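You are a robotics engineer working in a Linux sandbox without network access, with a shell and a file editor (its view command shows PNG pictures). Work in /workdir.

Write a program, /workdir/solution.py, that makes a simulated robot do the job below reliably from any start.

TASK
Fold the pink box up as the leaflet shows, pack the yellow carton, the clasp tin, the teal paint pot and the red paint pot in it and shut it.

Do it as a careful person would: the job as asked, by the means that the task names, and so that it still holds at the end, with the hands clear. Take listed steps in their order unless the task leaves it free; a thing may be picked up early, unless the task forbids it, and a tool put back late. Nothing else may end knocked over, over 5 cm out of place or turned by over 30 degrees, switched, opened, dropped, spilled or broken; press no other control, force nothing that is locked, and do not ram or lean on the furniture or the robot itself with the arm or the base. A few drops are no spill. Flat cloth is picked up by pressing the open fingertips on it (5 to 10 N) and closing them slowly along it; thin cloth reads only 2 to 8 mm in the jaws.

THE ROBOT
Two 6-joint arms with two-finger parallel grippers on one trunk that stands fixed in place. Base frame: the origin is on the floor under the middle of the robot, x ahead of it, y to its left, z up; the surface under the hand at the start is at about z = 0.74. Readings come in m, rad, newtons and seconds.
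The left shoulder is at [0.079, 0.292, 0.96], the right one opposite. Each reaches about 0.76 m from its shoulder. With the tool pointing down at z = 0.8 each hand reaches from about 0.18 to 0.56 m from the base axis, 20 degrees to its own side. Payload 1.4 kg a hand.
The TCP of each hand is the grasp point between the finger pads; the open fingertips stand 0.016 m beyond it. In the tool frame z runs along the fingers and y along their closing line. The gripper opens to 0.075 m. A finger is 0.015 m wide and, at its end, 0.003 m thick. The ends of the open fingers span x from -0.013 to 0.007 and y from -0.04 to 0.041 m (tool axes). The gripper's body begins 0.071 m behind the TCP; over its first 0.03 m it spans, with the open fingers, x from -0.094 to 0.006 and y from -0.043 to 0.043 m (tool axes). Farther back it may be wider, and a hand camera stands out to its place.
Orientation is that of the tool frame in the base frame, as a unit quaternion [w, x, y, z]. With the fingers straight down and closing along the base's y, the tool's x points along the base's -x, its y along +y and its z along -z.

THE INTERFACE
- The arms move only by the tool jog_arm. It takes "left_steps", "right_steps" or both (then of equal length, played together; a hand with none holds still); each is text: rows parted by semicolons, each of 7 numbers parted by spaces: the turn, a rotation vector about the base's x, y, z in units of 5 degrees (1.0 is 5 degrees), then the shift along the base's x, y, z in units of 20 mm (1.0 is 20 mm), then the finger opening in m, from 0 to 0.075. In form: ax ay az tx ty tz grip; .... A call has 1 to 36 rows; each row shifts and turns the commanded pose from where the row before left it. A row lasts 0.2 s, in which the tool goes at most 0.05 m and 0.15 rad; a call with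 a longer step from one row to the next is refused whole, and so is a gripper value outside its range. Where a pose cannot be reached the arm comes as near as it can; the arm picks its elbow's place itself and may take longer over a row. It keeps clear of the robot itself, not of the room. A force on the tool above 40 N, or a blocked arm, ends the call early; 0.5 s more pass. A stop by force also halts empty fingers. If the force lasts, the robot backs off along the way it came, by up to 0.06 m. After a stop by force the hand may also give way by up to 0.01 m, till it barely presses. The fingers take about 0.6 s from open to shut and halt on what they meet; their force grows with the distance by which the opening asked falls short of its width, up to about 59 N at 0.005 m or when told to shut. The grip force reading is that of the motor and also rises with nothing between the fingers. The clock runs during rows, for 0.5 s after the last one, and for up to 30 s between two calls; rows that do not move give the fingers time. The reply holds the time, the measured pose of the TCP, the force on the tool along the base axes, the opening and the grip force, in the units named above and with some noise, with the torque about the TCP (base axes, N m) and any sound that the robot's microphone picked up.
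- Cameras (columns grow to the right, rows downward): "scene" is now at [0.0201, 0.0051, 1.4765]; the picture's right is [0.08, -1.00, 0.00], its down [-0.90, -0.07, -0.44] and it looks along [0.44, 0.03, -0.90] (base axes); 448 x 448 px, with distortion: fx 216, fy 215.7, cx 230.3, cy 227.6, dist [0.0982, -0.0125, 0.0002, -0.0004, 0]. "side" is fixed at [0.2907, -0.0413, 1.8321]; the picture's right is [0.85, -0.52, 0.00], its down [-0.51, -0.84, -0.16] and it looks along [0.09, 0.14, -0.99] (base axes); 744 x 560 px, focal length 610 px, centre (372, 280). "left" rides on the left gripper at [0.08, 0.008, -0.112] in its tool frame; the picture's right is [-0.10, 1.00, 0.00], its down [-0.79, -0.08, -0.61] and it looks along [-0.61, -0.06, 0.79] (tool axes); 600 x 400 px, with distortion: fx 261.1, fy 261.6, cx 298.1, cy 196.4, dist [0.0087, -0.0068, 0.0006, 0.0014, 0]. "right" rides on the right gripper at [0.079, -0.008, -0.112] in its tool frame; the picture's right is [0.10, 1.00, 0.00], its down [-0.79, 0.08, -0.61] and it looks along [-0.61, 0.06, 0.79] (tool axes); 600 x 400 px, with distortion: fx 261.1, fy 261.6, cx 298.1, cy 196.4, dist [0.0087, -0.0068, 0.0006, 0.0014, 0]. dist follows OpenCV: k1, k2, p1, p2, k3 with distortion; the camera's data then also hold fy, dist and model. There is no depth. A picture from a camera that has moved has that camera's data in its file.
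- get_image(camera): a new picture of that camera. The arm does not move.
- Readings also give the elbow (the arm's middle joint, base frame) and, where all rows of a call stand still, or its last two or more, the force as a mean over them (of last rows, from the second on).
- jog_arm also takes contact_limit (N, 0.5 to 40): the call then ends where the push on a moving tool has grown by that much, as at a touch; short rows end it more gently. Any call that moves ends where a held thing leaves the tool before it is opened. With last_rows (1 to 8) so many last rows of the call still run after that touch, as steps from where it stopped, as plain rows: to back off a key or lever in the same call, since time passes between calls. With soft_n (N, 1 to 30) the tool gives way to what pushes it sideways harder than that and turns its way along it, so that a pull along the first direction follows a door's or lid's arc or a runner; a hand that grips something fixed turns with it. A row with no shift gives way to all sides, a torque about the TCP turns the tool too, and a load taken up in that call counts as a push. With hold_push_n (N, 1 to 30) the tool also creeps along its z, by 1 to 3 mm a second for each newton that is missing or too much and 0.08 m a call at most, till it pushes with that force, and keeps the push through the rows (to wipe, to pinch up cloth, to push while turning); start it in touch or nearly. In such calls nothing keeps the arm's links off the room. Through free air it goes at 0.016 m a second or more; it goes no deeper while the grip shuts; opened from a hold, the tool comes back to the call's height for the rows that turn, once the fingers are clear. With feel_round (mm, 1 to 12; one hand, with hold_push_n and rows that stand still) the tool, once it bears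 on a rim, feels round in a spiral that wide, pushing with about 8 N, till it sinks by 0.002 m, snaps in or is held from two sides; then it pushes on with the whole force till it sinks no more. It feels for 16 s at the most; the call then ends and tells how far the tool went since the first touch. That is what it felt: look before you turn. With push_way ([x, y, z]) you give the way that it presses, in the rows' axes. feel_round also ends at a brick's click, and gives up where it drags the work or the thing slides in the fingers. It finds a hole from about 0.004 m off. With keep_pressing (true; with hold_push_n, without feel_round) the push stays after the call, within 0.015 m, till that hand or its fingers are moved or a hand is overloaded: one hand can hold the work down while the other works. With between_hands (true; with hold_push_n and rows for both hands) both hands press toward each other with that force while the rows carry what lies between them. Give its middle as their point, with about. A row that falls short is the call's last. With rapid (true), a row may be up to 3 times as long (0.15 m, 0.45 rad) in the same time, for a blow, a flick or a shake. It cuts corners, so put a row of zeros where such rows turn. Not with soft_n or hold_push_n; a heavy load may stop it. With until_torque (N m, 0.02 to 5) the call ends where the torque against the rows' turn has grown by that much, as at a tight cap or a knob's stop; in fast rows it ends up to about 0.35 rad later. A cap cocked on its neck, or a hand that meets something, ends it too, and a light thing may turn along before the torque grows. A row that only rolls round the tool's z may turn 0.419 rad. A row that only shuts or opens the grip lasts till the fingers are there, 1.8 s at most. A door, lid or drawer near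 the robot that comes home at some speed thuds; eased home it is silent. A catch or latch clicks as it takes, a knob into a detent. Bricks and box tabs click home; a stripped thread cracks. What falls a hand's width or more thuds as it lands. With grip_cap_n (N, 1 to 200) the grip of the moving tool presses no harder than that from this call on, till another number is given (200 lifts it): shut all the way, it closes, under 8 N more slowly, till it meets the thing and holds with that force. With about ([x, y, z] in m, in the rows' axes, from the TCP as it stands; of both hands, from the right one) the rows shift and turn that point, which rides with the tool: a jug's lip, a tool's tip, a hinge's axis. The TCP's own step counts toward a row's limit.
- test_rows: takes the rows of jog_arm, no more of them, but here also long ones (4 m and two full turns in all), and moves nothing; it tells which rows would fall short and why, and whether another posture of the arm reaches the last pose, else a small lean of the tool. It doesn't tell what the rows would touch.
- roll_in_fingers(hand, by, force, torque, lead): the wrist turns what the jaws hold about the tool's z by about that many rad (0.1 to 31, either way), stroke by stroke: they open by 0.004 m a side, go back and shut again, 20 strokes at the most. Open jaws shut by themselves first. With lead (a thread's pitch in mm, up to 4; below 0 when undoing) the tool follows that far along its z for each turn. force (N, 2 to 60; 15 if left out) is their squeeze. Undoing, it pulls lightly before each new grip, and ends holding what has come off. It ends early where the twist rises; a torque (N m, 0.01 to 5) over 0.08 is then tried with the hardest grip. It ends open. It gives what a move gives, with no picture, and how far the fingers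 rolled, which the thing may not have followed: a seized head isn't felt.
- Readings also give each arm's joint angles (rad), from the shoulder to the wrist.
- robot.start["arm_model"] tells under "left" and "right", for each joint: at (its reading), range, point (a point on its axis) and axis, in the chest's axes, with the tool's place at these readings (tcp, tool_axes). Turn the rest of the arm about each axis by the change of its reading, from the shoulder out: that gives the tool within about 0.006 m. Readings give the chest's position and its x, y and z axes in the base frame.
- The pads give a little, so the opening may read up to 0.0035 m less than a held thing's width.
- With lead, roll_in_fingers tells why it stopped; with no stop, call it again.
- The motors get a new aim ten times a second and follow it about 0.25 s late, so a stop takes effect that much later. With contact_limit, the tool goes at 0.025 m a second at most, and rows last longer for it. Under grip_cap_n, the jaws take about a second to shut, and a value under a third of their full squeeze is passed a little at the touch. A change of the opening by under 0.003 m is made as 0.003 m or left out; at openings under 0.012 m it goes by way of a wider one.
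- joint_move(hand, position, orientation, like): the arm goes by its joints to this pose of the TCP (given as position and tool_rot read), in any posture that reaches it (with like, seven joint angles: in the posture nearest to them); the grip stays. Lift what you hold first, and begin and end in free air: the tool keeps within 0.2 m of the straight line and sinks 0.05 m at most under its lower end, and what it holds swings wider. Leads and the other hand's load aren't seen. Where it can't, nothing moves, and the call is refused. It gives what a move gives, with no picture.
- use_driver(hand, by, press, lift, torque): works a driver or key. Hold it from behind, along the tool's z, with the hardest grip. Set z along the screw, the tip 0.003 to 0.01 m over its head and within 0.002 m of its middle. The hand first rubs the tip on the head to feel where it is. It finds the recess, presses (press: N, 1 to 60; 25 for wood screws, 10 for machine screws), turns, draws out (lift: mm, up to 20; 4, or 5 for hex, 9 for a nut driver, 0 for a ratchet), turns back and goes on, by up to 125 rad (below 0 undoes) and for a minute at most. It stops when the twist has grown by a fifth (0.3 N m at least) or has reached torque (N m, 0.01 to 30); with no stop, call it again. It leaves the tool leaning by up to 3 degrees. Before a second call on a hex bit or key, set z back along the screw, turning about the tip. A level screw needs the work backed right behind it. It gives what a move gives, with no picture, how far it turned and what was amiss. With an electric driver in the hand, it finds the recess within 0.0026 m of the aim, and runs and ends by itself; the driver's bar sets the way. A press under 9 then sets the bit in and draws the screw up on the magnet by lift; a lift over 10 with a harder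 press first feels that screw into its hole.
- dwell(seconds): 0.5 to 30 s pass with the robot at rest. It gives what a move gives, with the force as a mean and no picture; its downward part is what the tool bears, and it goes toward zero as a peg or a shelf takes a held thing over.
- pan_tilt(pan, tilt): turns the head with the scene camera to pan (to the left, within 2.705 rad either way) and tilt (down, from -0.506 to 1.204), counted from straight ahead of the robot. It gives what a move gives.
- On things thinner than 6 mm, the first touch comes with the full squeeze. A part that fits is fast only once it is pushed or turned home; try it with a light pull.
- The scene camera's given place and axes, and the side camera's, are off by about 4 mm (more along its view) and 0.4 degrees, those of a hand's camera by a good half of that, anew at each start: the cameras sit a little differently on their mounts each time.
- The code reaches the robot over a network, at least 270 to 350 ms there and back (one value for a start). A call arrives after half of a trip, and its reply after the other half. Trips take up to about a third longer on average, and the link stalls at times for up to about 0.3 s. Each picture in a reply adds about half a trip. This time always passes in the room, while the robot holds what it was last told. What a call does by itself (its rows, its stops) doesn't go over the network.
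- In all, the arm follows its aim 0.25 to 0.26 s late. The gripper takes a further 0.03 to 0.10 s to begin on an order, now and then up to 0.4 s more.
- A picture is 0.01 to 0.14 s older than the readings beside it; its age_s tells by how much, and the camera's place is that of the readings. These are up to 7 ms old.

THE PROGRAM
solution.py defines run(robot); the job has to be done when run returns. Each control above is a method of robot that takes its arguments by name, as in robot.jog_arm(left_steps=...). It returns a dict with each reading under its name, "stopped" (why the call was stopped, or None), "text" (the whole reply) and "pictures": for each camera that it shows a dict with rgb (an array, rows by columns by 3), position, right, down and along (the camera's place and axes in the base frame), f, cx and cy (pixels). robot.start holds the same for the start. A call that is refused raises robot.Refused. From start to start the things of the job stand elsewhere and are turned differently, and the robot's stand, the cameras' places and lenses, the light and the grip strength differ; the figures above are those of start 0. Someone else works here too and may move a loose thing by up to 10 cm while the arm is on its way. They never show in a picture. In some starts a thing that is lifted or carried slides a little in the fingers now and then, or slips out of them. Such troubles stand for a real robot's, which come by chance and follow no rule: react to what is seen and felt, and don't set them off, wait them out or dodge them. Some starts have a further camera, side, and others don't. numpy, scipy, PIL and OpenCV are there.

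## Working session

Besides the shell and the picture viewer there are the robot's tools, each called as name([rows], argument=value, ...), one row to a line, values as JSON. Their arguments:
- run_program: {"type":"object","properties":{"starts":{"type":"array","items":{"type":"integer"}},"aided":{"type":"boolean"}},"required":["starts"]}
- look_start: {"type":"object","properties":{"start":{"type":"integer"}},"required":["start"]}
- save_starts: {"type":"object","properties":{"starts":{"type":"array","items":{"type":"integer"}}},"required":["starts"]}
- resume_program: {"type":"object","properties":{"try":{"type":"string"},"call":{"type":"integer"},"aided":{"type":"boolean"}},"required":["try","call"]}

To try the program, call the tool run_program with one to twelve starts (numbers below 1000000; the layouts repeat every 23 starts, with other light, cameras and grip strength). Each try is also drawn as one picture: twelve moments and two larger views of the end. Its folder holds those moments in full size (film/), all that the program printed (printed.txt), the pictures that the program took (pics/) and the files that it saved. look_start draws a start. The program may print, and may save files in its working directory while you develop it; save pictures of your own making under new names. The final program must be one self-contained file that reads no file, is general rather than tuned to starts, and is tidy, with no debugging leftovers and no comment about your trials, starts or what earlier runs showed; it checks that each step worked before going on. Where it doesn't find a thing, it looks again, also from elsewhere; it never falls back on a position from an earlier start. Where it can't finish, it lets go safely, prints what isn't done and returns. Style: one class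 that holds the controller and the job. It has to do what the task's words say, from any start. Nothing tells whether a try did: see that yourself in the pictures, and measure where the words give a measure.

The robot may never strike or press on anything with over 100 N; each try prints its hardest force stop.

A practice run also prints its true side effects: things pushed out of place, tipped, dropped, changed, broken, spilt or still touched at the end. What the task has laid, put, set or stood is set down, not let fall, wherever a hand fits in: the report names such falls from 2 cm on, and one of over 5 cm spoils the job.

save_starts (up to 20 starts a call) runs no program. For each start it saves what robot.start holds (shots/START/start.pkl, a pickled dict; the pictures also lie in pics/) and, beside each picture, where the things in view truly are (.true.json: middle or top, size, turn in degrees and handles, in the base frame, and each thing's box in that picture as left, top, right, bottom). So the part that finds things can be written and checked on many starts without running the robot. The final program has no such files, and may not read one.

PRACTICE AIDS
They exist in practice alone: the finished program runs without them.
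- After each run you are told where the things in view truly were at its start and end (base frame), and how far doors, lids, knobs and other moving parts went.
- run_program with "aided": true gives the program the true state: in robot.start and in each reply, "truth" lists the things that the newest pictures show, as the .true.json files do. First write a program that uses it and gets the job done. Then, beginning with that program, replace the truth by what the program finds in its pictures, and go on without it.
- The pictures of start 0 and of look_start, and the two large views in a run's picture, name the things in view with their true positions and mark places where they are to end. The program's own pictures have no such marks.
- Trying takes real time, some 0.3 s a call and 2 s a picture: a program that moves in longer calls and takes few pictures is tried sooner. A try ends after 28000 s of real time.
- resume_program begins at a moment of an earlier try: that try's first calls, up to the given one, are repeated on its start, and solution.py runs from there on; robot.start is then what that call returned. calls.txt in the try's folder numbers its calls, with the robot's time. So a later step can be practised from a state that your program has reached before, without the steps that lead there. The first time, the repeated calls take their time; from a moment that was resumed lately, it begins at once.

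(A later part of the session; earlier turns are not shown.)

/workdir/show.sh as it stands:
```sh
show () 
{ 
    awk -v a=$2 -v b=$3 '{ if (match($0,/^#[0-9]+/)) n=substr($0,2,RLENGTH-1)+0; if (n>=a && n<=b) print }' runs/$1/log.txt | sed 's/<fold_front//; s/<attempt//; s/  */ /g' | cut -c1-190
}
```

```bash
cd /workdir && . ./show.sh; show 078_start83 228 300 | grep -v "release\|settle<\|grasp_side\|park" | cut -c1-165
```

```text
#228 t439 roll_front r tip [ 46.7 -47.1 40.3] err [0.8 5.7 1.8] F [-1 -4 4] w50 RS=84 RFE=98 WT=66 | 416 -35 1 y-44 t0
#229 t441 roll_front r tip [ 47.4 -47.1 27.1] err [1.4 6.8 2. ] F [-3 -5 6] w41 RS=90 RFE=93 WT=98 IW=11 | 416 -35 1 y-44 t0
 >> #230 stopped in row 2 (right hand): the held thing left the tool; the commanded pose is now the measured one
#231 t443 move l tip [-90.3 20.4 10.8] err [-3.5 2.4 -3.2] F [ 1 1 13] w2 r tip [ 47.7 -50.4 13.3] err [ 1.6 6.1 -1.1] F [1 1 6] w29 RFE=91 IW=49 | 417 -35 1 y-44 t0
#231 t443 roll_front r tip [ 47.7 -50.4 13.3] err [ 1.6 6.1 -1.1] F [1 1 6] w29 | 417 -35 1 y-44 t0
#232 t445 roll_front r tip [ 47. -50.9 5.1] err [ 0.9 5.8 -0.9] F [ 1 -1 5] w28 IW=56 | 417 -35 1 y-44 t0
#233 t446 roll_front r tip [ 47.2 -50.5 5.5] err [ 1. 6.2 -0.5] F [ 1 -4 1] w28 | 417 -35 1 y-44 t0
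 >> #234 stopped in row 3 (right hand): the held thing left the tool; the commanded pose is now the measured one
#235 t450 move l tip [-91.4 20.8 10.9] err [-4.4 2.8 -3.1] F [ 3 1 15] w2 r tip [ 46.5 -62.5 11.1] err [0.5 2.3 0.1] F [-3 -3 0] w14 LS=92 RS=88 WT=72 IW=101 | 415 -
#235 t450 latch r tip [ 46.5 -62.5 11.1] err [0.5 2.3 0.1] F [-3 -3 0] w14 | 415 -35 3 y-45 t1
#236 t451 latch r tip [ 45.7 -64. 11.2] err [-0.1 -2.8 0.2] F [-2 -5 0] w9 IW=109 | 415 -35 3 y-45 t1
#240 t457 travel<press<latch l tip [-69.3 -67.7 56.9] err [-1.4 0.2 -1.1] F [0 0 3] w0 | 418 -34 3 y-47 t1
#242 t461 press<latch l tip [-74.1 -66.6 41.2] err [-5.7 1.3 -6.7] F [-1 -1 5] w0 | 422 -33 3 y-48 t1
#243 t462 latch l tip [-76. -65.5 38.6] err [-7.4 2.3 -9.2] F [-2 -2 15] w0 | 422 -33 3 y-48 t1
#244 t463 latch r tip [ 47.3 -65.6 10.9] err [ 1.3 0.2 -0. ] F [ 1 4 -2] w14 IW=104 | 421 -36 1 y-51 t0
#245 t465 latch r tip [ 45.5 -63.6 11.6] err [-0.2 -2.6 0.5] F [-2 -5 0] w9 LS=90 IW=109 | 422 -34 2 y-50 t0
#246 t466 latch l tip [-79.1 -66.1 36.4] err [-10.3 1.7 -11.4] F [ 0 -1 13] w0 | 422 -34 2 y-50 t0
#247 t468 latch r tip [ 46.8 -66.5 10.8] err [ 0.8 -0.6 -0.1] F [ 2 5 -1] w14 WT=74 IW=105 | 421 -35 2 y-51 t0
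#248 t469 latch r tip [ 45.1 -63.2 12. ] err [-0.6 -2.3 1. ] F [-3 -4 0] w9 | 422 -33 2 y-50 t1
#249 t470 latch l tip [-80. -65.4 35.8] err [-11.2 2.4 -12. ] F [ 4 -3 15] w0 | 422 -33 2 y-50 t1
#250 t472 latch r tip [ 47.1 -65.8 11. ] err [1. 0.1 0.1] F [ 1 5 -2] w14 | 421 -34 2 y-50 t0
#251 t473 latch r tip [ 45.7 -62.5 11.5] err [-0. -1.6 0.6] F [-2 -3 1] w9 WT=76 | 422 -32 2 y-50 t1
#252 t474 latch l tip [-80.5 -65.5 35.5] err [-11.7 2.3 -12.3] F [ 1 -1 14] w0 | 422 -32 2 y-50 t0
#253 t476 latch r tip [ 46.8 -65.9 10.8] err [ 0.8 -0. -0.1] F [ 1 4 -1] w14 IW=103 | 421 -34 2 y-51 t0
#254 t477 latch r tip [ 46.6 -63.3 12.2] err [ 0.9 -2.4 1.1] F [-1 -2 0] w9 | 421 -32 2 y-50 t1
#255 t479 let_go<latch l tip [-69.4 -67.5 90.4] err [-1.3 0.6 -2.6] F [ 3 0 -2] w0 | 421 -32 2 y-50 t1
#256 t480 latch r tip [ 47. -78.2 11.6] err [ 1. -4.7 -0.4] F [ 0 1 -1] w74 | 421 -32 1 y-50 t0
#257 t482 latch r tip [ 46. -77.5 64.9] err [-0.1 -4. -1.1] F [ 0 0 -2] w74 | 421 -32 1 y-50 t0
#258 t483 let_go<latch l tip [-70.1 -67.3 151.9] err [-2. 0.8 -1.1] F [ 2 1 -2] w0 r tip [ 46.8 -77.3 125.5] err [ 0.8 -3.8 -0.5] F [-1 0 -2] w74 | 421 -32 1 y-50 t0
 TROUBLE #258 Stuck('the tabs of the inner wall did not snap in') ['attempt', 'fold_front']
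#267 t502 travel<glance<look r tip [ -7.3 -33.1 137.5] err [-1. 0.7 1.7] F [1 5 1] w0 | 421 -32 1 y-50 t0
 LOOK #268 share 0.46 [409.7 -33.3 -50.2] err [-11.3 -1.3 -0.2] FW 42/90
 LOOK #268 share 0.75 [422. -24.7 -49.8] err [1. 7.3 0.2] FW 104/90
#278 t528 carry l tip [-82.6 -1.5 14.4] err [ 2.4 -1.3 0.4] F [-3 0 -2] w2 | 415 -43 3 y-45 t1
#280 t532 travel<glance r tip [ 12.6 -35.2 139.2] err [-1.1 -1.3 3.4] F [-1 -6 0] w0 | 413 -42 2 y-45 t1
 LOOK #281 share 0.80 [411.3 -35.8 -44.6] err [-1.7 6.2 0.4] 
#282 t538 travel<roll_front_again r tip [ 40.1 -112.5 80.5] err [-0.6 -2.9 1.6] F [-1 1 3] w75 | 413 -42 3 y-45 t1
#283 t539 travel<roll_front_again r tip [ 41.3 -112.8 75.9] err [ 0.7 -3.2 -3. ] F [0 1 3] w75 | 413 -42 3 y-45 t1
#284 t540 roll_front_again l tip [-88.6 23.6 10.9] err [-3.4 0.4 -3.1] F [-4 0 9] w2 | 413 -39 1 y-45 t0
#285 t542 roll_front_again r tip [ 45.4 -72.3 32.7] err [-0.5 -0.8 -2.3] F [ 0 -2 1] w75 | 413 -39 1 y-45 t0
#286 t544 roll_front_again r tip [ 46.4 -45.4 54.8] err [ 0.4 10.8 6.8] F [-1 -1 -2] w75 | 413 -39 1 y-45 t0
#287 t545 roll_front_again r tip [ 47.6 -34.6 61.6] err [1.5 9. 4.4] F [-1 -3 -3] w72 LS=92 WT=78 IW=101 | 414 -38 4 y-44 t2
#288 t547 roll_front_again r tip [ 48.3 -33.6 51. ] err [ 2.2 12.3 3.5] F [-2 -8 1] w56 | 416 -36 4 y-43 t1
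#289 t548 roll_front_again r tip [ 48.2 -36.3 34.2] err [ 2.1 13.7 0.5] F [-2 -6 1] w46 | 417 -36 1 y-43 t0
#290 t549 roll_front_again r tip [ 47.7 -41.6 18.1] err [ 1.7 12.6 -1. ] F [-1 -5 2] w36 WT=79 | 417 -36 1 y-43 t0
#291 t550 roll_front_again r tip [ 46.8 -45. 7.1] err [ 0.8 11.8 -0.9] F [-1 -6 2] w29 IW=99 | 417 -36 1 y-43 t0
#292 t552 roll_front_again r tip [ 46.6 -45.3 8.5] err [ 0.5 11.6 0.5] F [ 0 -5 0] w29 | 417 -36 2 y-43 t0
#293 t553 latch r tip [ 44. -61.5 10.7] err [-1.9 3.1 -0.3] F [-1 -1 0] w16 | 415 -36 1 y-44 t0
 >> #294 heard: click, click
#294 t555 latch r tip [ 42.5 -61.9 10.4] err [-3.1 -1. -0.7] F [-2 -4 2] w9 | 413 -37 1 y-45 t0
#298 t560 travel<press<latch l tip [-66.5 -71.4 62.6] err [ 1.3 -3.3 4.6] F [0 0 2] w0 | 414 -37 2 y-46 t0
```

```bash
cd /workdir && ls && wc -l src/*.py && cat stub.py && cat show.sh
```

```text
__pycache__
build.py
dev.py
devlib.py
dry.py
dry2.py
dry3.py
e1.py
ed.py
fallback_071.py
fit0.py
fitbody.py
inbox.py
lat.py
lib.py
mont.py
old
pics
rs.py
runs
shots
show.sh
solution.py
src
start0
states
stiff.py
stub.py
t0.py
t1.py
t2.py
t_bias.py
t_bias2.py
t_cal.py
t_cal2.py
t_col.py
t_ears.py
t_fp.py
t_front.py
t_grasp.py
t_hov.py
t_hov2.py
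t_layouts.py
t_map.py
t_match.py
t_scene.py
t_seek.py
v
  144 src/00_head.py
  243 src/10_arm.py
  372 src/20_see.py
  487 src/30_fold.py
  357 src/40_things.py
   86 src/50_job.py
 1689 total
import sys; sys.path.insert(0,'/workdir')
from devlib import *
def run(robot):
    play(robot)
show () 
{ 
    awk -v a=$2 -v b=$3 '{ if (match($0,/^#[0-9]+/)) n=substr($0,2,RLENGTH-1)+0; if (n>=a && n<=b) print }' runs/$1/log.txt | sed 's/<fold_front//; s/<attempt//; s/  */ /g' | cut -c1-190
}
```

```bash
cd /workdir && cat src/30_fold.py
```

```text
    # ------------------------------------------------------------------ working on the card

    def press(self, spots, force, others=None):
        """Sets each hand's shut fingertips on its point, with its tool axes, and bears down.

        Hands in `others` go to their aims meanwhile.
        """
        goals = {hand: self.tip_at(point + 10 * EZ, axes) for hand, (point, axes) in spots.items()}
        self.travel({**goals, **(others or {})})
        self.settle(*goals, *(others or {}), within=1.5)
        self.move({hand: [self.tip_at(point, axes), self.tip_at(point, axes), self.tip_at(point, axes, force=-force * EZ)]
                   for hand, (point, axes) in spots.items()}, speed=40)

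    def let_go(self, *hands, rise=60.0):
        self.move({hand: [self.shifted(hand, 0 * EZ), self.shifted(hand, 8 * EZ), self.shifted(hand, rise * EZ)]
                   for hand in hands})

    def release(self, hand, grip):
        """Opens the fingers and rises from what they held."""
        self.go(hand, self.shifted(hand, 0 * EZ))
        self.go(hand, self.shifted(hand, 0 * EZ, grip=grip), grip_cap_n=200)
        self.go(hand, self.shifted(hand, 70 * EZ))

    def pitch_for(self, point):
        """How far forward a hand has to point to work at a place."""
        return float(np.clip((point[0] - 440) / 4, 0, 35))

    @staticmethod
    def pivot(place):
        """The middle of the flat blank."""
        return flat(place) + about(EZ, place[2]) @ EY * PIVOT

    def on_stroke(self, start, end, part):
        """The blank's place part of the way from one place to another."""
        yaw = start[2] + part * wrap(end[2] - start[2])
        return flat((1 - part) * self.pivot(start) + part * self.pivot(end) - self.pivot((0, 0, yaw)), yaw)

    def next_stroke(self, place):
        """Where one stroke takes the blank: first to its station, and only there round."""
        goal = self.stations()[0]
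        swing = wrap(goal[2] - place[2])
        most = 15 if np.linalg.norm(self.pivot(goal) - self.pivot(place)) > 30 else 48
        yaw = place[2] + np.clip(swing, -most, most)
        return flat(self.pivot(goal) - self.pivot((0, 0, yaw)), yaw)

    def slide(self, goal):
        """One stroke that draws the flat blank to a place, with a fingertip of each hand on it.

        The fingertips stand as far apart as they can, or they would slip instead of turning it,
        and they are steep enough for their pads to bear on the card.
        """
        parts = np.linspace(0, 1, 11)
        places = [self.on_stroke(self.place, goal, part) for part in parts]
        tracks = [np.array([flat(place, CARD) + about(EZ, place[2]) @ flat(hold) for place in places]) for hold in HOLDS]

        def stance(hand, track):
            return self.stance(hand, EY, 12 * SIDE[hand], min(33, 10 + self.pitch_for(track.max(0))))

        def usable(hand, track):
            aims = [self.tip_at(point, stance(hand, track)) for point in track[::5]]
            return track[:, 0].min() > 325 and all(
                self.slack(hand, aim) > 0.15 and self.clearance(aim) > 4 for aim in aims)

        def drawing(hand, track):
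            heading = unit(np.gradient(track, axis=0))
            return [self.tip_at(point, stance(hand, track), force=12 * (0.55 * way - EZ)) for point, way in zip(track, heading)]

        pairs = itertools.product(*([track for track in tracks if usable(hand, track)] for hand in SIDE))
        pairs = [pair for pair in pairs if (pair[0] - pair[1])[:, 1].min() > 100]
        if not pairs:
            raise Stuck("the hands cannot reach the blank")
        pair = dict(zip(SIDE, max(pairs, key=lambda pair: (
            min(np.linalg.norm(pair[0][0] - pair[1][0]), 300) - np.max(pair, initial=500) / 3))))
        self.press({hand: (track[0], stance(hand, track)) for hand, track in pair.items()}, 12)
        self.move({hand: drawing(hand, track) for hand, track in pair.items()}, speed=60)
        self.let_go(*SIDE)
        self.place = goal

    def lay_blank(self):
        """Brings the flat blank to its station, with the lid away from the robot."""
        for _ in range(10):
            off = self.place - self.stations()[0]
            if -6 < off[0] < 18 and abs(off[1]) < 16 and abs(wrap(off[2])) < 6:
                return
            self.slide(self.next_stroke(self.place))
            self.look(0, 20)
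        raise Stuck("the blank could not be laid straight")

    def crease(self, name):
        """Middle of the crease of a panel whose parent lies flat, and the way out from it."""
        panel = PANELS[name]
        return self.spot(*panel.crease, CARD / 2), self.way(*panel.out)

    def on_arc(self, name, radius, angle):
        """The point of a panel's underside at a distance from its crease, and the way it folds there."""
        middle, out = self.crease(name)
        cos, sin = polar(angle)
        normal = EZ * cos - out * sin
        return middle + radius * (out * cos + EZ * sin) - CARD / 2 * normal, normal

    def start_side(self, hand, raised):
        """Starts a side's crease: one hand holds the side down, the other lifts the card by its far edge.

        An edge that lies flat is held by friction alone, so it is first lifted just a little. After
        that it stays off the table (it is `raised`), and the finger gets under it.
        """
        middle, out = self.crease(hand + " side")
        lifter, span = OTHER[hand], 218.5

        def lifting(angle, back=0.0, push=0.0, down=0.0, tilt=4.0):
            cos, sin = polar(angle)
            along = EZ * sin - out * cos
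            return self.tip_at(middle + (span + back) * along - 0.5 * EZ, self.stance(lifter, -out, tilt),
                               75, -out, -push * along - down * EZ)

        def carrying(angle):
            under = np.interp(angle, (5, 45), (0, 14)) + np.interp(angle, (0, 10), (2, 11 if raised else 4))
            return lifting(angle, -under, np.interp(angle, (5, 25), (5, 2)), tilt=np.interp(angle, (0, 15), (12, 30)))

        ready = lifting(0, 6)._replace(tcp=lifting(0, 6).tcp + 8 * EZ)
        self.press({hand: (middle + 13 * out + CARD / 2 * EZ, self.stance(hand, out, 15))}, 28, {lifter: ready})
        for _ in range(0 if raised else 4):
            self.go(lifter, lifting(0, 6), lifting(0, 6, 0, 8), lifting(0, 2, 4, 8), lifting(0, 0, 8, 8),
                    lifting(0, 0, 11.5, 8), lifting(0, 0, 10.5, 4),
                    *(lifting(angle, 0, 10.5) for angle in (0.5, 1, 3, 7, 12, 17, 22)), speed=28)
            held = np.linalg.norm(self.tip(lifter, -out) - middle) > span - 15
            self.go(lifter, *(lifting(angle, 0, 7) for angle in (16, 10, 6, 3) if held),
                    lifting(3 if held else 20, 12), ready, speed=100)
            if held:
                break
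        self.go(lifter, lifting(0, 6, tilt=10), lifting(0, 6, 0, 5, 10), lifting(0, 2, 4, 5, 10), lifting(0, 0, 7, 4, 10),
                *map(carrying, (1, 3, 6, 10, 15)), speed=50)
        self.go(lifter, *map(carrying, np.linspace(20, 50, 7)), speed=80)
        self.go(lifter, *map(carrying, np.linspace(45, 14, 6)), speed=150)
        self.move({hand: [self.shifted(hand, 0 * EZ), self.shifted(hand, 30 * EZ)],
                   lifter: [*(lifting(angle, -5, 1, tilt=30) for angle in (10, 6, 3)), lifting(2, 14, tilt=30)]}, speed=100)

    def hold_floor(self, hand, force):
        """Holds the box down by its floor, off its middle on the hand's own side."""
        side = SIDE[hand]
        self.press({hand: (self.spot(-32 * side, 0, CARD), self.stance(hand, self.way(-side, 0), 18))}, force)

    def raise_side(self, hand):
        """Folds a started side well past upright with a finger from underneath, so that it springs back to it."""
        name, goal = hand + " side", 151
        (middle, out), rest = self.crease(name), self.folds[name]

        def pushing(radius, angle, push=0.0):
            point, normal = self.on_arc(name, radius, angle)
            return self.tip_at(flat(point, max(point[2], 3)), self.stance(hand, out, 42), 30, out, push * normal)

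        self.park(hand)
        self.hold_floor(OTHER[hand], 20)
        if rest < 30:
            start = pushing(55.5, 0)
            self.travel({hand: start._replace(tcp=start.tcp + 5 * EZ)})
            self.settle(hand, within=1.5)
            self.go(hand, start, pushing(36.5, 0)._replace(force=-2 * out - EZ), speed=30)
            self.go(hand, *(pushing(35.5, angle, 3.2) for angle in range(10, 71, 10)), speed=40)
            self.go(hand, pushing(37.5, 45), pushing(43.5, 20), pushing(49.5, 10), speed=60)
            rest = 30
        else:
            self.travel({hand: pushing(55.5, max(rest - 50, 10))})
        self.go(hand, pushing(31, max(rest - 40, 10)),
                *(pushing(33, angle, np.interp(angle, (90, 140), (4.5, 8))) for angle in np.arange(goal, rest - 5, -12)[::-1]),
                speed=40)
        offset = self.tip(hand, out) - middle
        if np.degrees(np.arctan2(offset[2], offset @ out)) < goal - 5:
            self.settle(hand)
        self.go(hand, *(pushing(35, angle) for angle in np.arange(goal - 15, 69, -15)), speed=60)
        self.let_go(*SIDE)
        self.folds[name] = 81

    def fold_sides(self):
        sides = [hand + " side" for hand in SIDE]
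        for attempt in range(4):
            for hand in SIDE:
                if self.folds[hand + " side"] < 8:
                    self.start_side(hand, raised=self.folds[OTHER[hand] + " side"] >= 8)
                    self.folds[hand + " side"] = 15
            self.let_go(*SIDE)
            self.look(0, 0, *sides)
            if min(self.folds[name] for name in sides) >= 8:
                break
        else:
            raise Stuck("the side walls could not be lifted off the table")
        self.repeat("the side walls", {hand + " side": (72, partial(self.raise_side, hand)) for hand in SIDE})

    def repeat(self, what, steps, v=0.0):
        """Does the step for each panel, and again for those that are then seen short of their least angle."""
        for _ in range(4):
            short = [name for name, (least, _) in steps.items() if self.folds[name] < least]
            if not short:
                return
            for name in short:
                steps[name][1]()
            self.look(0, v, *steps)
        if any(self.folds[name] < least for name, (least, _) in steps.items()):
            raise Stuck(f"{what} would not stay folded")

    def fold_ear(self, hand, end):
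        """Sweeps an ear round with one finger and pinches it against its side wall.

        The fingertip starts low and far out on the ear, or the side wall would lean in and jam it.
        """
        side, holder = SIDE[hand], OTHER[hand]
        inward = self.way(side, 0)

        def finger(a, b, tilt, pitch, roll, grip, push=(0, 0), z=24):
            axes = about(EZ, side * roll) @ self.stance(hand, -inward, tilt, pitch)
            point = self.spot(side * (a - 86.5), (68.2 + b) * (1 if end == "back" else -1), z)
            return self.tip_at(point, axes, grip, inward, self.way(side * push[0], push[1]))

        if end == "front":
            sweep = [finger(-28, 52, 25, 0, 0, 0), finger(-8, 52, 25, 0, 10, 0), finger(16, 48, 25, 0, 40, 0, (1, 0)),
                     finger(36, 34, 20, 3, 45, 20, (0.5, 1)), finger(44, 14, 5, 10, 15, 64, (0, 1.5), 26),
                     finger(36, -6, 0, 10, 0, 58, (-0.5, 1.5), 26), finger(26, -14, 0, 10, 0, 36, (-1, 1))]
            pinch = finger(17, -16, 0, 10, 0, 21)
        else:
            sweep = [finger(-28, 42, 30, 0, 0, 0), finger(-6, 42, 30, 0, 0, 0), finger(16, 40, 30, 0, 0, 0, (1, 0)),
                     finger(32, 26, 25, 0, 0, 20, (0.5, -1)), finger(37, 4, 8, 0, 0, 60, (0, -1.5)),
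                     finger(32, -16, 0, 0, 0, 54, (-0.5, -1.5)), finger(26, -25, 0, 0, 0, 36, (-1, -1))]
            pinch = finger(9.5, -27, 0, 0, 0, 13.5)
        if not self.aim[holder].force.any():
            self.park(hand)
            self.hold_floor(holder, 15)
        self.travel({hand: sweep[0]}, over=85)
        self.settle(hand, within=1.5)
        for aim in sweep[1:]:
            self.go(hand, aim, speed=60)
        self.go(hand, pinch, pinch, pinch, speed=30)
        back = [aim._replace(force=np.zeros(3)) for aim in sweep[:3:-1]]
        self.go(hand, *back, back[-1]._replace(tcp=back[-1].tcp + 45 * EZ), speed=80)
        self.folds[f"{hand} {end} ear"] = 80 if end == "front" else 88

    def fold_ears(self):
        """A back ear that stands out over the back wall's crease would jam that wall, so these go further."""
        self.repeat("the ears", {f"{hand} {end} ear": (least, partial(self.fold_ear, hand, end))
                                 for hand in ("right", "left") for end, least in (("front", 66), ("back", 78))})

    def grasp_side(self, hand, pitch=0.0):
        """Takes the side wall on the hand's own side between the fingers."""
        side = SIDE[hand]
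        self.park(OTHER[hand])
        for _ in range(3):
            aim = self.tip_at(self.spot(-86.5 * side, 20, 14), self.stance(hand, self.way(side, 0), 0, pitch), 44)
            self.travel({hand: aim})
            self.settle(hand, within=1.5)
            self.go(hand, aim._replace(grip=0), grip_cap_n=30)
            if np.linalg.norm(self.true_pose(hand)[0] - aim.tcp) < 8:
                return
            self.release(hand, 44)
            self.look(0, 0)
        raise Stuck("the side wall could not be taken")

    def carry(self, hand, goal):
        """Draws the box that the hand holds over the table to another place."""
        aim, change = self.shifted(hand, 0 * EZ), goal - self.place
        change[2] = wrap(change[2])
        aims = []
        for part in np.linspace(0.1, 1, 10):
            swing = about(EZ, part * change[2])
            aims.append(aim._replace(tcp=flat(self.place + part * change) + swing @ (aim.tcp - flat(self.place)),
                                     axes=swing @ aim.axes))
        self.go(hand, *aims, speed=80)
        self.settle(hand, within=1.5)
        self.place = self.place + change

    def at_front(self, hand, v, z, tilt, grip=0.0, force=(0, 0), lean=15.0):
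        """The aim of the hand that works the front wall, by its finger on the lid's side; it leans away from the other."""
        back = self.way(0, 1)
        upright = np.column_stack([self.way(-SIDE[hand], 0), SIDE[hand] * back, -EZ])
        axes = about(self.way(1, 0), tilt) @ about(back, -lean * SIDE[hand]) @ upright
        point = self.spot(-SIDE[hand] * np.interp(v, (-150, -60), (22, 46)), v, z)
        return self.tip_at(point, axes, grip, back, self.way(0, *force))

    def roll_front(self, hand):
        """Raises the front wall and rolls the inner wall over the ears.

        The other hand holds a side wall. It lifts the box first, so that a finger gets under the edge.
        A finger that has lost the edge runs ahead of its aim.
        """
        holder = OTHER[hand]
        hold, finger = self.shifted(holder, 0 * EZ), partial(self.at_front, hand)

        def raising(angle, push=2.5):
            cos, sin = polar(angle)
            radius = np.interp(angle, (5, 25, 80), (92, 84, 79))
            return finger(-74 - radius * cos, 1 + radius * sin, np.interp(angle, (5, 40), (30, 38)),
                          np.interp(angle, (40, 80), (0, 34)), (push, 1.5 * cos))

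        for push in 3, 4, 5:
            self.travel({hand: finger(-179, 12, 30)})
            self.settle(hand, within=1.5)
            self.go(holder, hold._replace(tcp=hold.tcp + 62 * EZ), speed=60)
            self.go(hand, finger(-176, 6, 30), finger(-163, 6, 30, 0, (push, 0)), speed=30)
            self.move({hand: [raising(angle, push) for angle in np.linspace(6, 22, 9)],
                       holder: [hold._replace(tcp=hold.tcp + rise * EZ) for rise in np.linspace(54, 0, 8)]
                       + [hold._replace(force=-15 * EZ)]}, speed=60)
            self.go(hand, raising(35), speed=60)
            if (self.true_pose(hand)[0] - self.aim[hand].tcp) @ self.way(0, 1, 1) < 8:
                break
        else:
            raise Stuck("the front wall could not be lifted")
        for angle in 50, 65, 80, 92:
            self.go(hand, raising(angle), speed=60)
        for step in [(-54, 81, 38, 38, (4, -2)), (-38, 70, 38, 44, (4, -4)), (-32, 52, 33, 50, (4, -6)),
                     (-35, 32, 20, 41, (4, -9)), (-42, 16, 6, 30, (4, -10)), (-43, 6, 0, 28, (3, -6)),
                     (-43, 6, 0, 28, (3, 0))]:
            self.go(hand, finger(*step), speed=50)

    def roll_front_again(self, hand):
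        """Takes a front wall that has sprung open between the jaws, sets it upright and bends its inner wall down."""
        holder, finger = OTHER[hand], partial(self.at_front, hand)
        self.travel({hand: finger(-80, 102, 38, 75)}, over=125)
        self.settle(hand, within=1.5)
        self.go(holder, self.shifted(holder, 0 * EZ, force=-15 * EZ))
        for step in [(-42, 58, 38, 75), (-28, 70, 38, 73, (4, 0)), (-15, 78, 36, 72, (7, 0)), (-20, 56, 18, 56, (7, -1)),
                     (-28, 36, 6, 46, (6, -4)), (-37, 20, 3, 36, (5, -6)), (-43, 8, 0, 29, (4, -5)), (-43, 8, 0, 29, (3, 0))]:
            self.go(hand, finger(*step), speed=50)

    def latch(self, hand):
        """Pinches the inner wall home; the other hand bears on its top, and the tabs snap in as the pinch eases."""
        finger, presser = partial(self.at_front, hand, lean=28), OTHER[hand]
        top = self.spot(68 * SIDE[hand], -68, 48), self.stance(presser, self.way(SIDE[hand], 0), 14, -3)
        self.go(hand, finger(-50, 10, 0, 20, (2, 0)), finger(-57, 11, 0, 16), speed=40, grip_cap_n=200)
        self.go(hand, finger(-61, 11, 0), grip_cap_n=45)
        self.release(presser, 44)
        with suppress(Stuck):
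            self.press({presser: top}, 12)
            for force, squeeze in (20, 10), (24, 20), (27, 45), (27, 10):
                self.go(presser, self.tip_at(*top, force=-force * EZ), speed=40)
                self.go(hand, finger(-59, 11, 0, 14), grip_cap_n=200)
                self.go(hand, finger(-61, 11, 0), grip_cap_n=squeeze)
                if self.clicks >= 2:
                    break
            self.let_go(presser, rise=45)
        self.go(hand, finger(-36, 12, 0, 75), grip_cap_n=200)
        self.go(hand, finger(-36, 66, 0, 75))
        self.let_go(*SIDE)

    def fold_front(self):
        """Makes the double front wall. It may stand by friction alone, so its two tabs have to be heard to snap in.

        The side that is not held is set upright first, or its ear would stand in the way.
        """
        rolled = self.folds["wall top"] > 0
        if rolled:
            self.look(0, -40, "front wall", guesses=(SPRUNG, TRAY))
            self.folds.update(TRAY if self.folds["front wall"] > 80 else {})
        self.grasp_side("right")
        self.release("right", 44)
        self.grasp_side("left")
        self.carry("left", self.stations()[1])
        self.folds["left side"] = 90
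        self.glance("right", 20, -40)
        (self.roll_front_again if rolled else self.roll_front)("right")
        self.folds.update(SPRUNG)
        self.latch("right")
        if self.clicks < 2:
            raise Stuck("the tabs of the inner wall did not snap in")
        self.folds.update(TRAY)

    def tip_tray(self, hand, angle):
        """Tips the held tray over its back edge, so that the table starts the back wall's crease."""
        hold, edge = self.shifted(hand, 0 * EZ), self.spot(0, 71.5)

        def tipped(by):
            swing = about(self.way(1, 0), -by)
            return hold._replace(tcp=edge + swing @ (hold.tcp - edge), axes=swing @ hold.axes, force=-by / 12 * EZ)

        self.go(hand, hold, grip_cap_n=200)
        self.go(hand, *map(tipped, np.linspace(0, angle, 7)), tipped(angle), speed=40)
        self.go(hand, *map(tipped, np.linspace(angle, 0, 7)), speed=60)
        self.folds["back wall"] = 14

    def on_panel(self, name, u, v, folds):
        """A point in the middle of a panel's card and its inward normal, when the box is folded this far."""
        axes, shift = (part[list(PANELS).index(name)] for part in self.frames(self.place, {**self.folds, **folds}))
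        return shift + axes @ (u, v, 0), axes[:, 2]

    def fold_lid_part(self, hand, name, goal, held_at):
        """Folds a wing or the flap: a finger goes under the hovering lid, which the other hand then holds down."""
        holder, (middle, out) = OTHER[hand], self.crease(name)
        axes, hover = self.stance(hand, out, 42, self.pitch_for(middle)), self.folds["back wall"]
        holding = self.stance(holder, -out, 20, 10 + self.pitch_for(middle))

        def pushing(angle, push=0.0, radius=None):
            point, normal = self.on_arc(name, radius or np.interp(angle, (90, 135), (27, 31)), angle)
            return self.tip_at(flat(point, max(point[2], 7)), axes, np.interp(angle, (20, 70), (70, 26)), out, push * normal)

        def pressing(wall, force=0.0):
            point, normal = self.on_panel("lid", held_at, 185, {"back wall": wall, "lid": 0})
            return self.tip_at(point + CARD / 2 * normal, holding, force=-force * EZ)

        self.park(*SIDE)
        self.travel({hand: pushing(0, radius=66), holder: pressing(hover + 10)})
        self.settle(hand, holder, within=1.5)
        self.go(hand, pushing(0, radius=29), speed=80)
        self.go(holder, *map(pressing, np.linspace(hover, 0, 4)), pressing(0, 22), speed=40)
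        for angle in range(15, goal + 1, 15):
            self.go(hand, pushing(angle, max(5.5, 2 + angle / 25) * (angle > self.folds[name])), speed=30)
            if angle in (45, 90, 120):
                self.settle(hand, within=4)
        if goal == 180:
            self.go(hand, *[pushing(goal, 18)] * 12)
        self.go(hand, *(pushing(angle, radius=30) for angle in np.arange(goal - 15, goal / 2 - 25, -15)), speed=60)
        self.go(holder, pressing(0), pressing(hover / 2), pressing(hover + 5), speed=80)
        self.let_go(*SIDE)
        self.folds[name] = goal / 2

    def fold_wings(self):
        """Starts the back wall, so that the lid hovers, and folds the lid's wings upright."""
        self.grasp_side("left")
        self.tip_tray("left", 48)
        self.carry("left", self.stations()[2])
        self.release("left", 44)
        self.look(0, 40, "back wall")
        for hand, side in SIDE.items():
            self.repeat("a wing", {hand + " wing": (82, partial(self.fold_lid_part, hand, hand + " wing", 180, -12 * side))}, 110)

    def fold_flap(self):
        """Turns the box sideways and folds the lid's flap half way, where it stays springy."""
        self.grasp_side("left", 20)
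        self.carry("left", self.stations()[3])
        self.release("left", 44)
        self.look(0, 100, "back wall")
        self.repeat("the flap", {"flap": (35, partial(self.fold_lid_part, "right", "flap", 105, 0))}, 190)

    def swing_lid(self, hand):
        """Swings the lid over while the other hand steadies the tray, till the jaws straddle its back corner."""
        holder, back = OTHER[hand], self.way(0, 1)

        def pushing(wall, lid, along, force=1.5, lean=42.0, grip=0.0):
            point, normal = self.on_panel("lid", 0, 116.6 + along, {"back wall": wall, "lid": lid})
            point = point - (CARD / 2 + 1) * normal
            return self.tip_at(flat(point, max(point[2], 10)), self.stance(hand, back, lean, 12), grip, -back, force * normal)

        self.park(*SIDE)
        self.press({holder: (self.spot(0, -66, 48), self.stance(holder, -back, 55, 10))}, 10, {hand: pushing(0, 0, 175, 0)})
        self.go(hand, pushing(0, 0, 128, 0), pushing(22, 3, 126), pushing(36, 7, 120), pushing(55, 9, 104),
                pushing(72, 9, 92), pushing(90, 9, 88), pushing(90, 30, 88), pushing(90, 45, 85, 2, 35),
                pushing(90, 56, 78, 2, 25), pushing(90, 63, 66, 2, 18), speed=80)
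        self.go(hand, pushing(90, 63, 60, 2, 18, 75), pushing(90, 64, 57, 2, 32, 75), self.straddling(hand, 25), speed=60)
        if self.error(hand) > 8.5:
            raise Stuck("the jaws did not get round the back of the box")
        self.settle(hand, within=2)
        self.go(holder, self.shifted(holder, 0 * EZ), self.shifted(holder, self.way(0, -34, 14)),
                self.shifted(holder, self.way(0, -50, 40)), speed=60)

    def straddling(self, hand, gape, push=0.0, down=3.0):
        """The aim with one finger high on the back wall and the other on the lid, which gapes by this angle."""
        back = self.way(0, 1)
        return self.tip_at(self.spot(0, 72, 32), self.stance(hand, back, 12 + 0.95 * gape, 12), 75, back, -push * back - down * EZ)

    def tuck_flap(self, hand):
        """Bends the springy flap in behind the front wall, while the other hand backs the box and holds the lid."""
        backer, back, rest = OTHER[hand], self.way(0, 1), self.folds["flap"]
        axes = self.stance(hand, -back, 48, 10)

        def guiding(gape, angle):
            point, normal = self.on_panel("flap", 0, 272, {"back wall": 90, "lid": 90 - gape, "flap": angle})
            push = np.clip(0.17 * (angle - rest), 0, 8)
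            return self.tip_at(point - (CARD / 2 - 0.27 * push) * normal, axes, 30, -back, push * normal)

        def both(*steps, speed):
            aims = [guiding(*step) for step in steps]
            self.move({hand: aims, backer: [self.straddling(backer, min(25, gape + 2), 0.6 * aim.force @ back)
                                            for (gape, _), aim in zip(steps, aims)]}, speed=speed)

        ready = guiding(33, rest)
        self.go(hand, ready._replace(tcp=ready.tcp - 35 * back), ready, speed=80)
        self.settle(hand, within=1.5)
        both((27, rest + 2), (24, 64), (23, 78), speed=40)
        both((22, 95), (21, 111), speed=40)
        self.settle(hand, backer, within=2)
        both((17, 111), (14, 107), (11.5, 102), speed=25)
        self.settle(hand, within=2.5)
        self.move({backer: [self.straddling(backer, 8, 3, 8), self.straddling(backer, 3, 0, 8)],
                   hand: [self.shifted(hand, self.way(0, -10, 2)), self.shifted(hand, self.way(0, -35, 14))]}, speed=20)
        if self.error(backer) > 8:
            raise Stuck("something keeps the lid from coming down")
        self.press({hand: (self.spot(0, -45, 47.6), self.stance(hand, -back, 30, 10))}, 8)
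        self.go(backer, self.shifted(backer, self.way(0, 8, 4)), self.shifted(backer, self.way(0, 20, 60)))
        self.let_go(hand)
        self.folds.update(SHUT)
```

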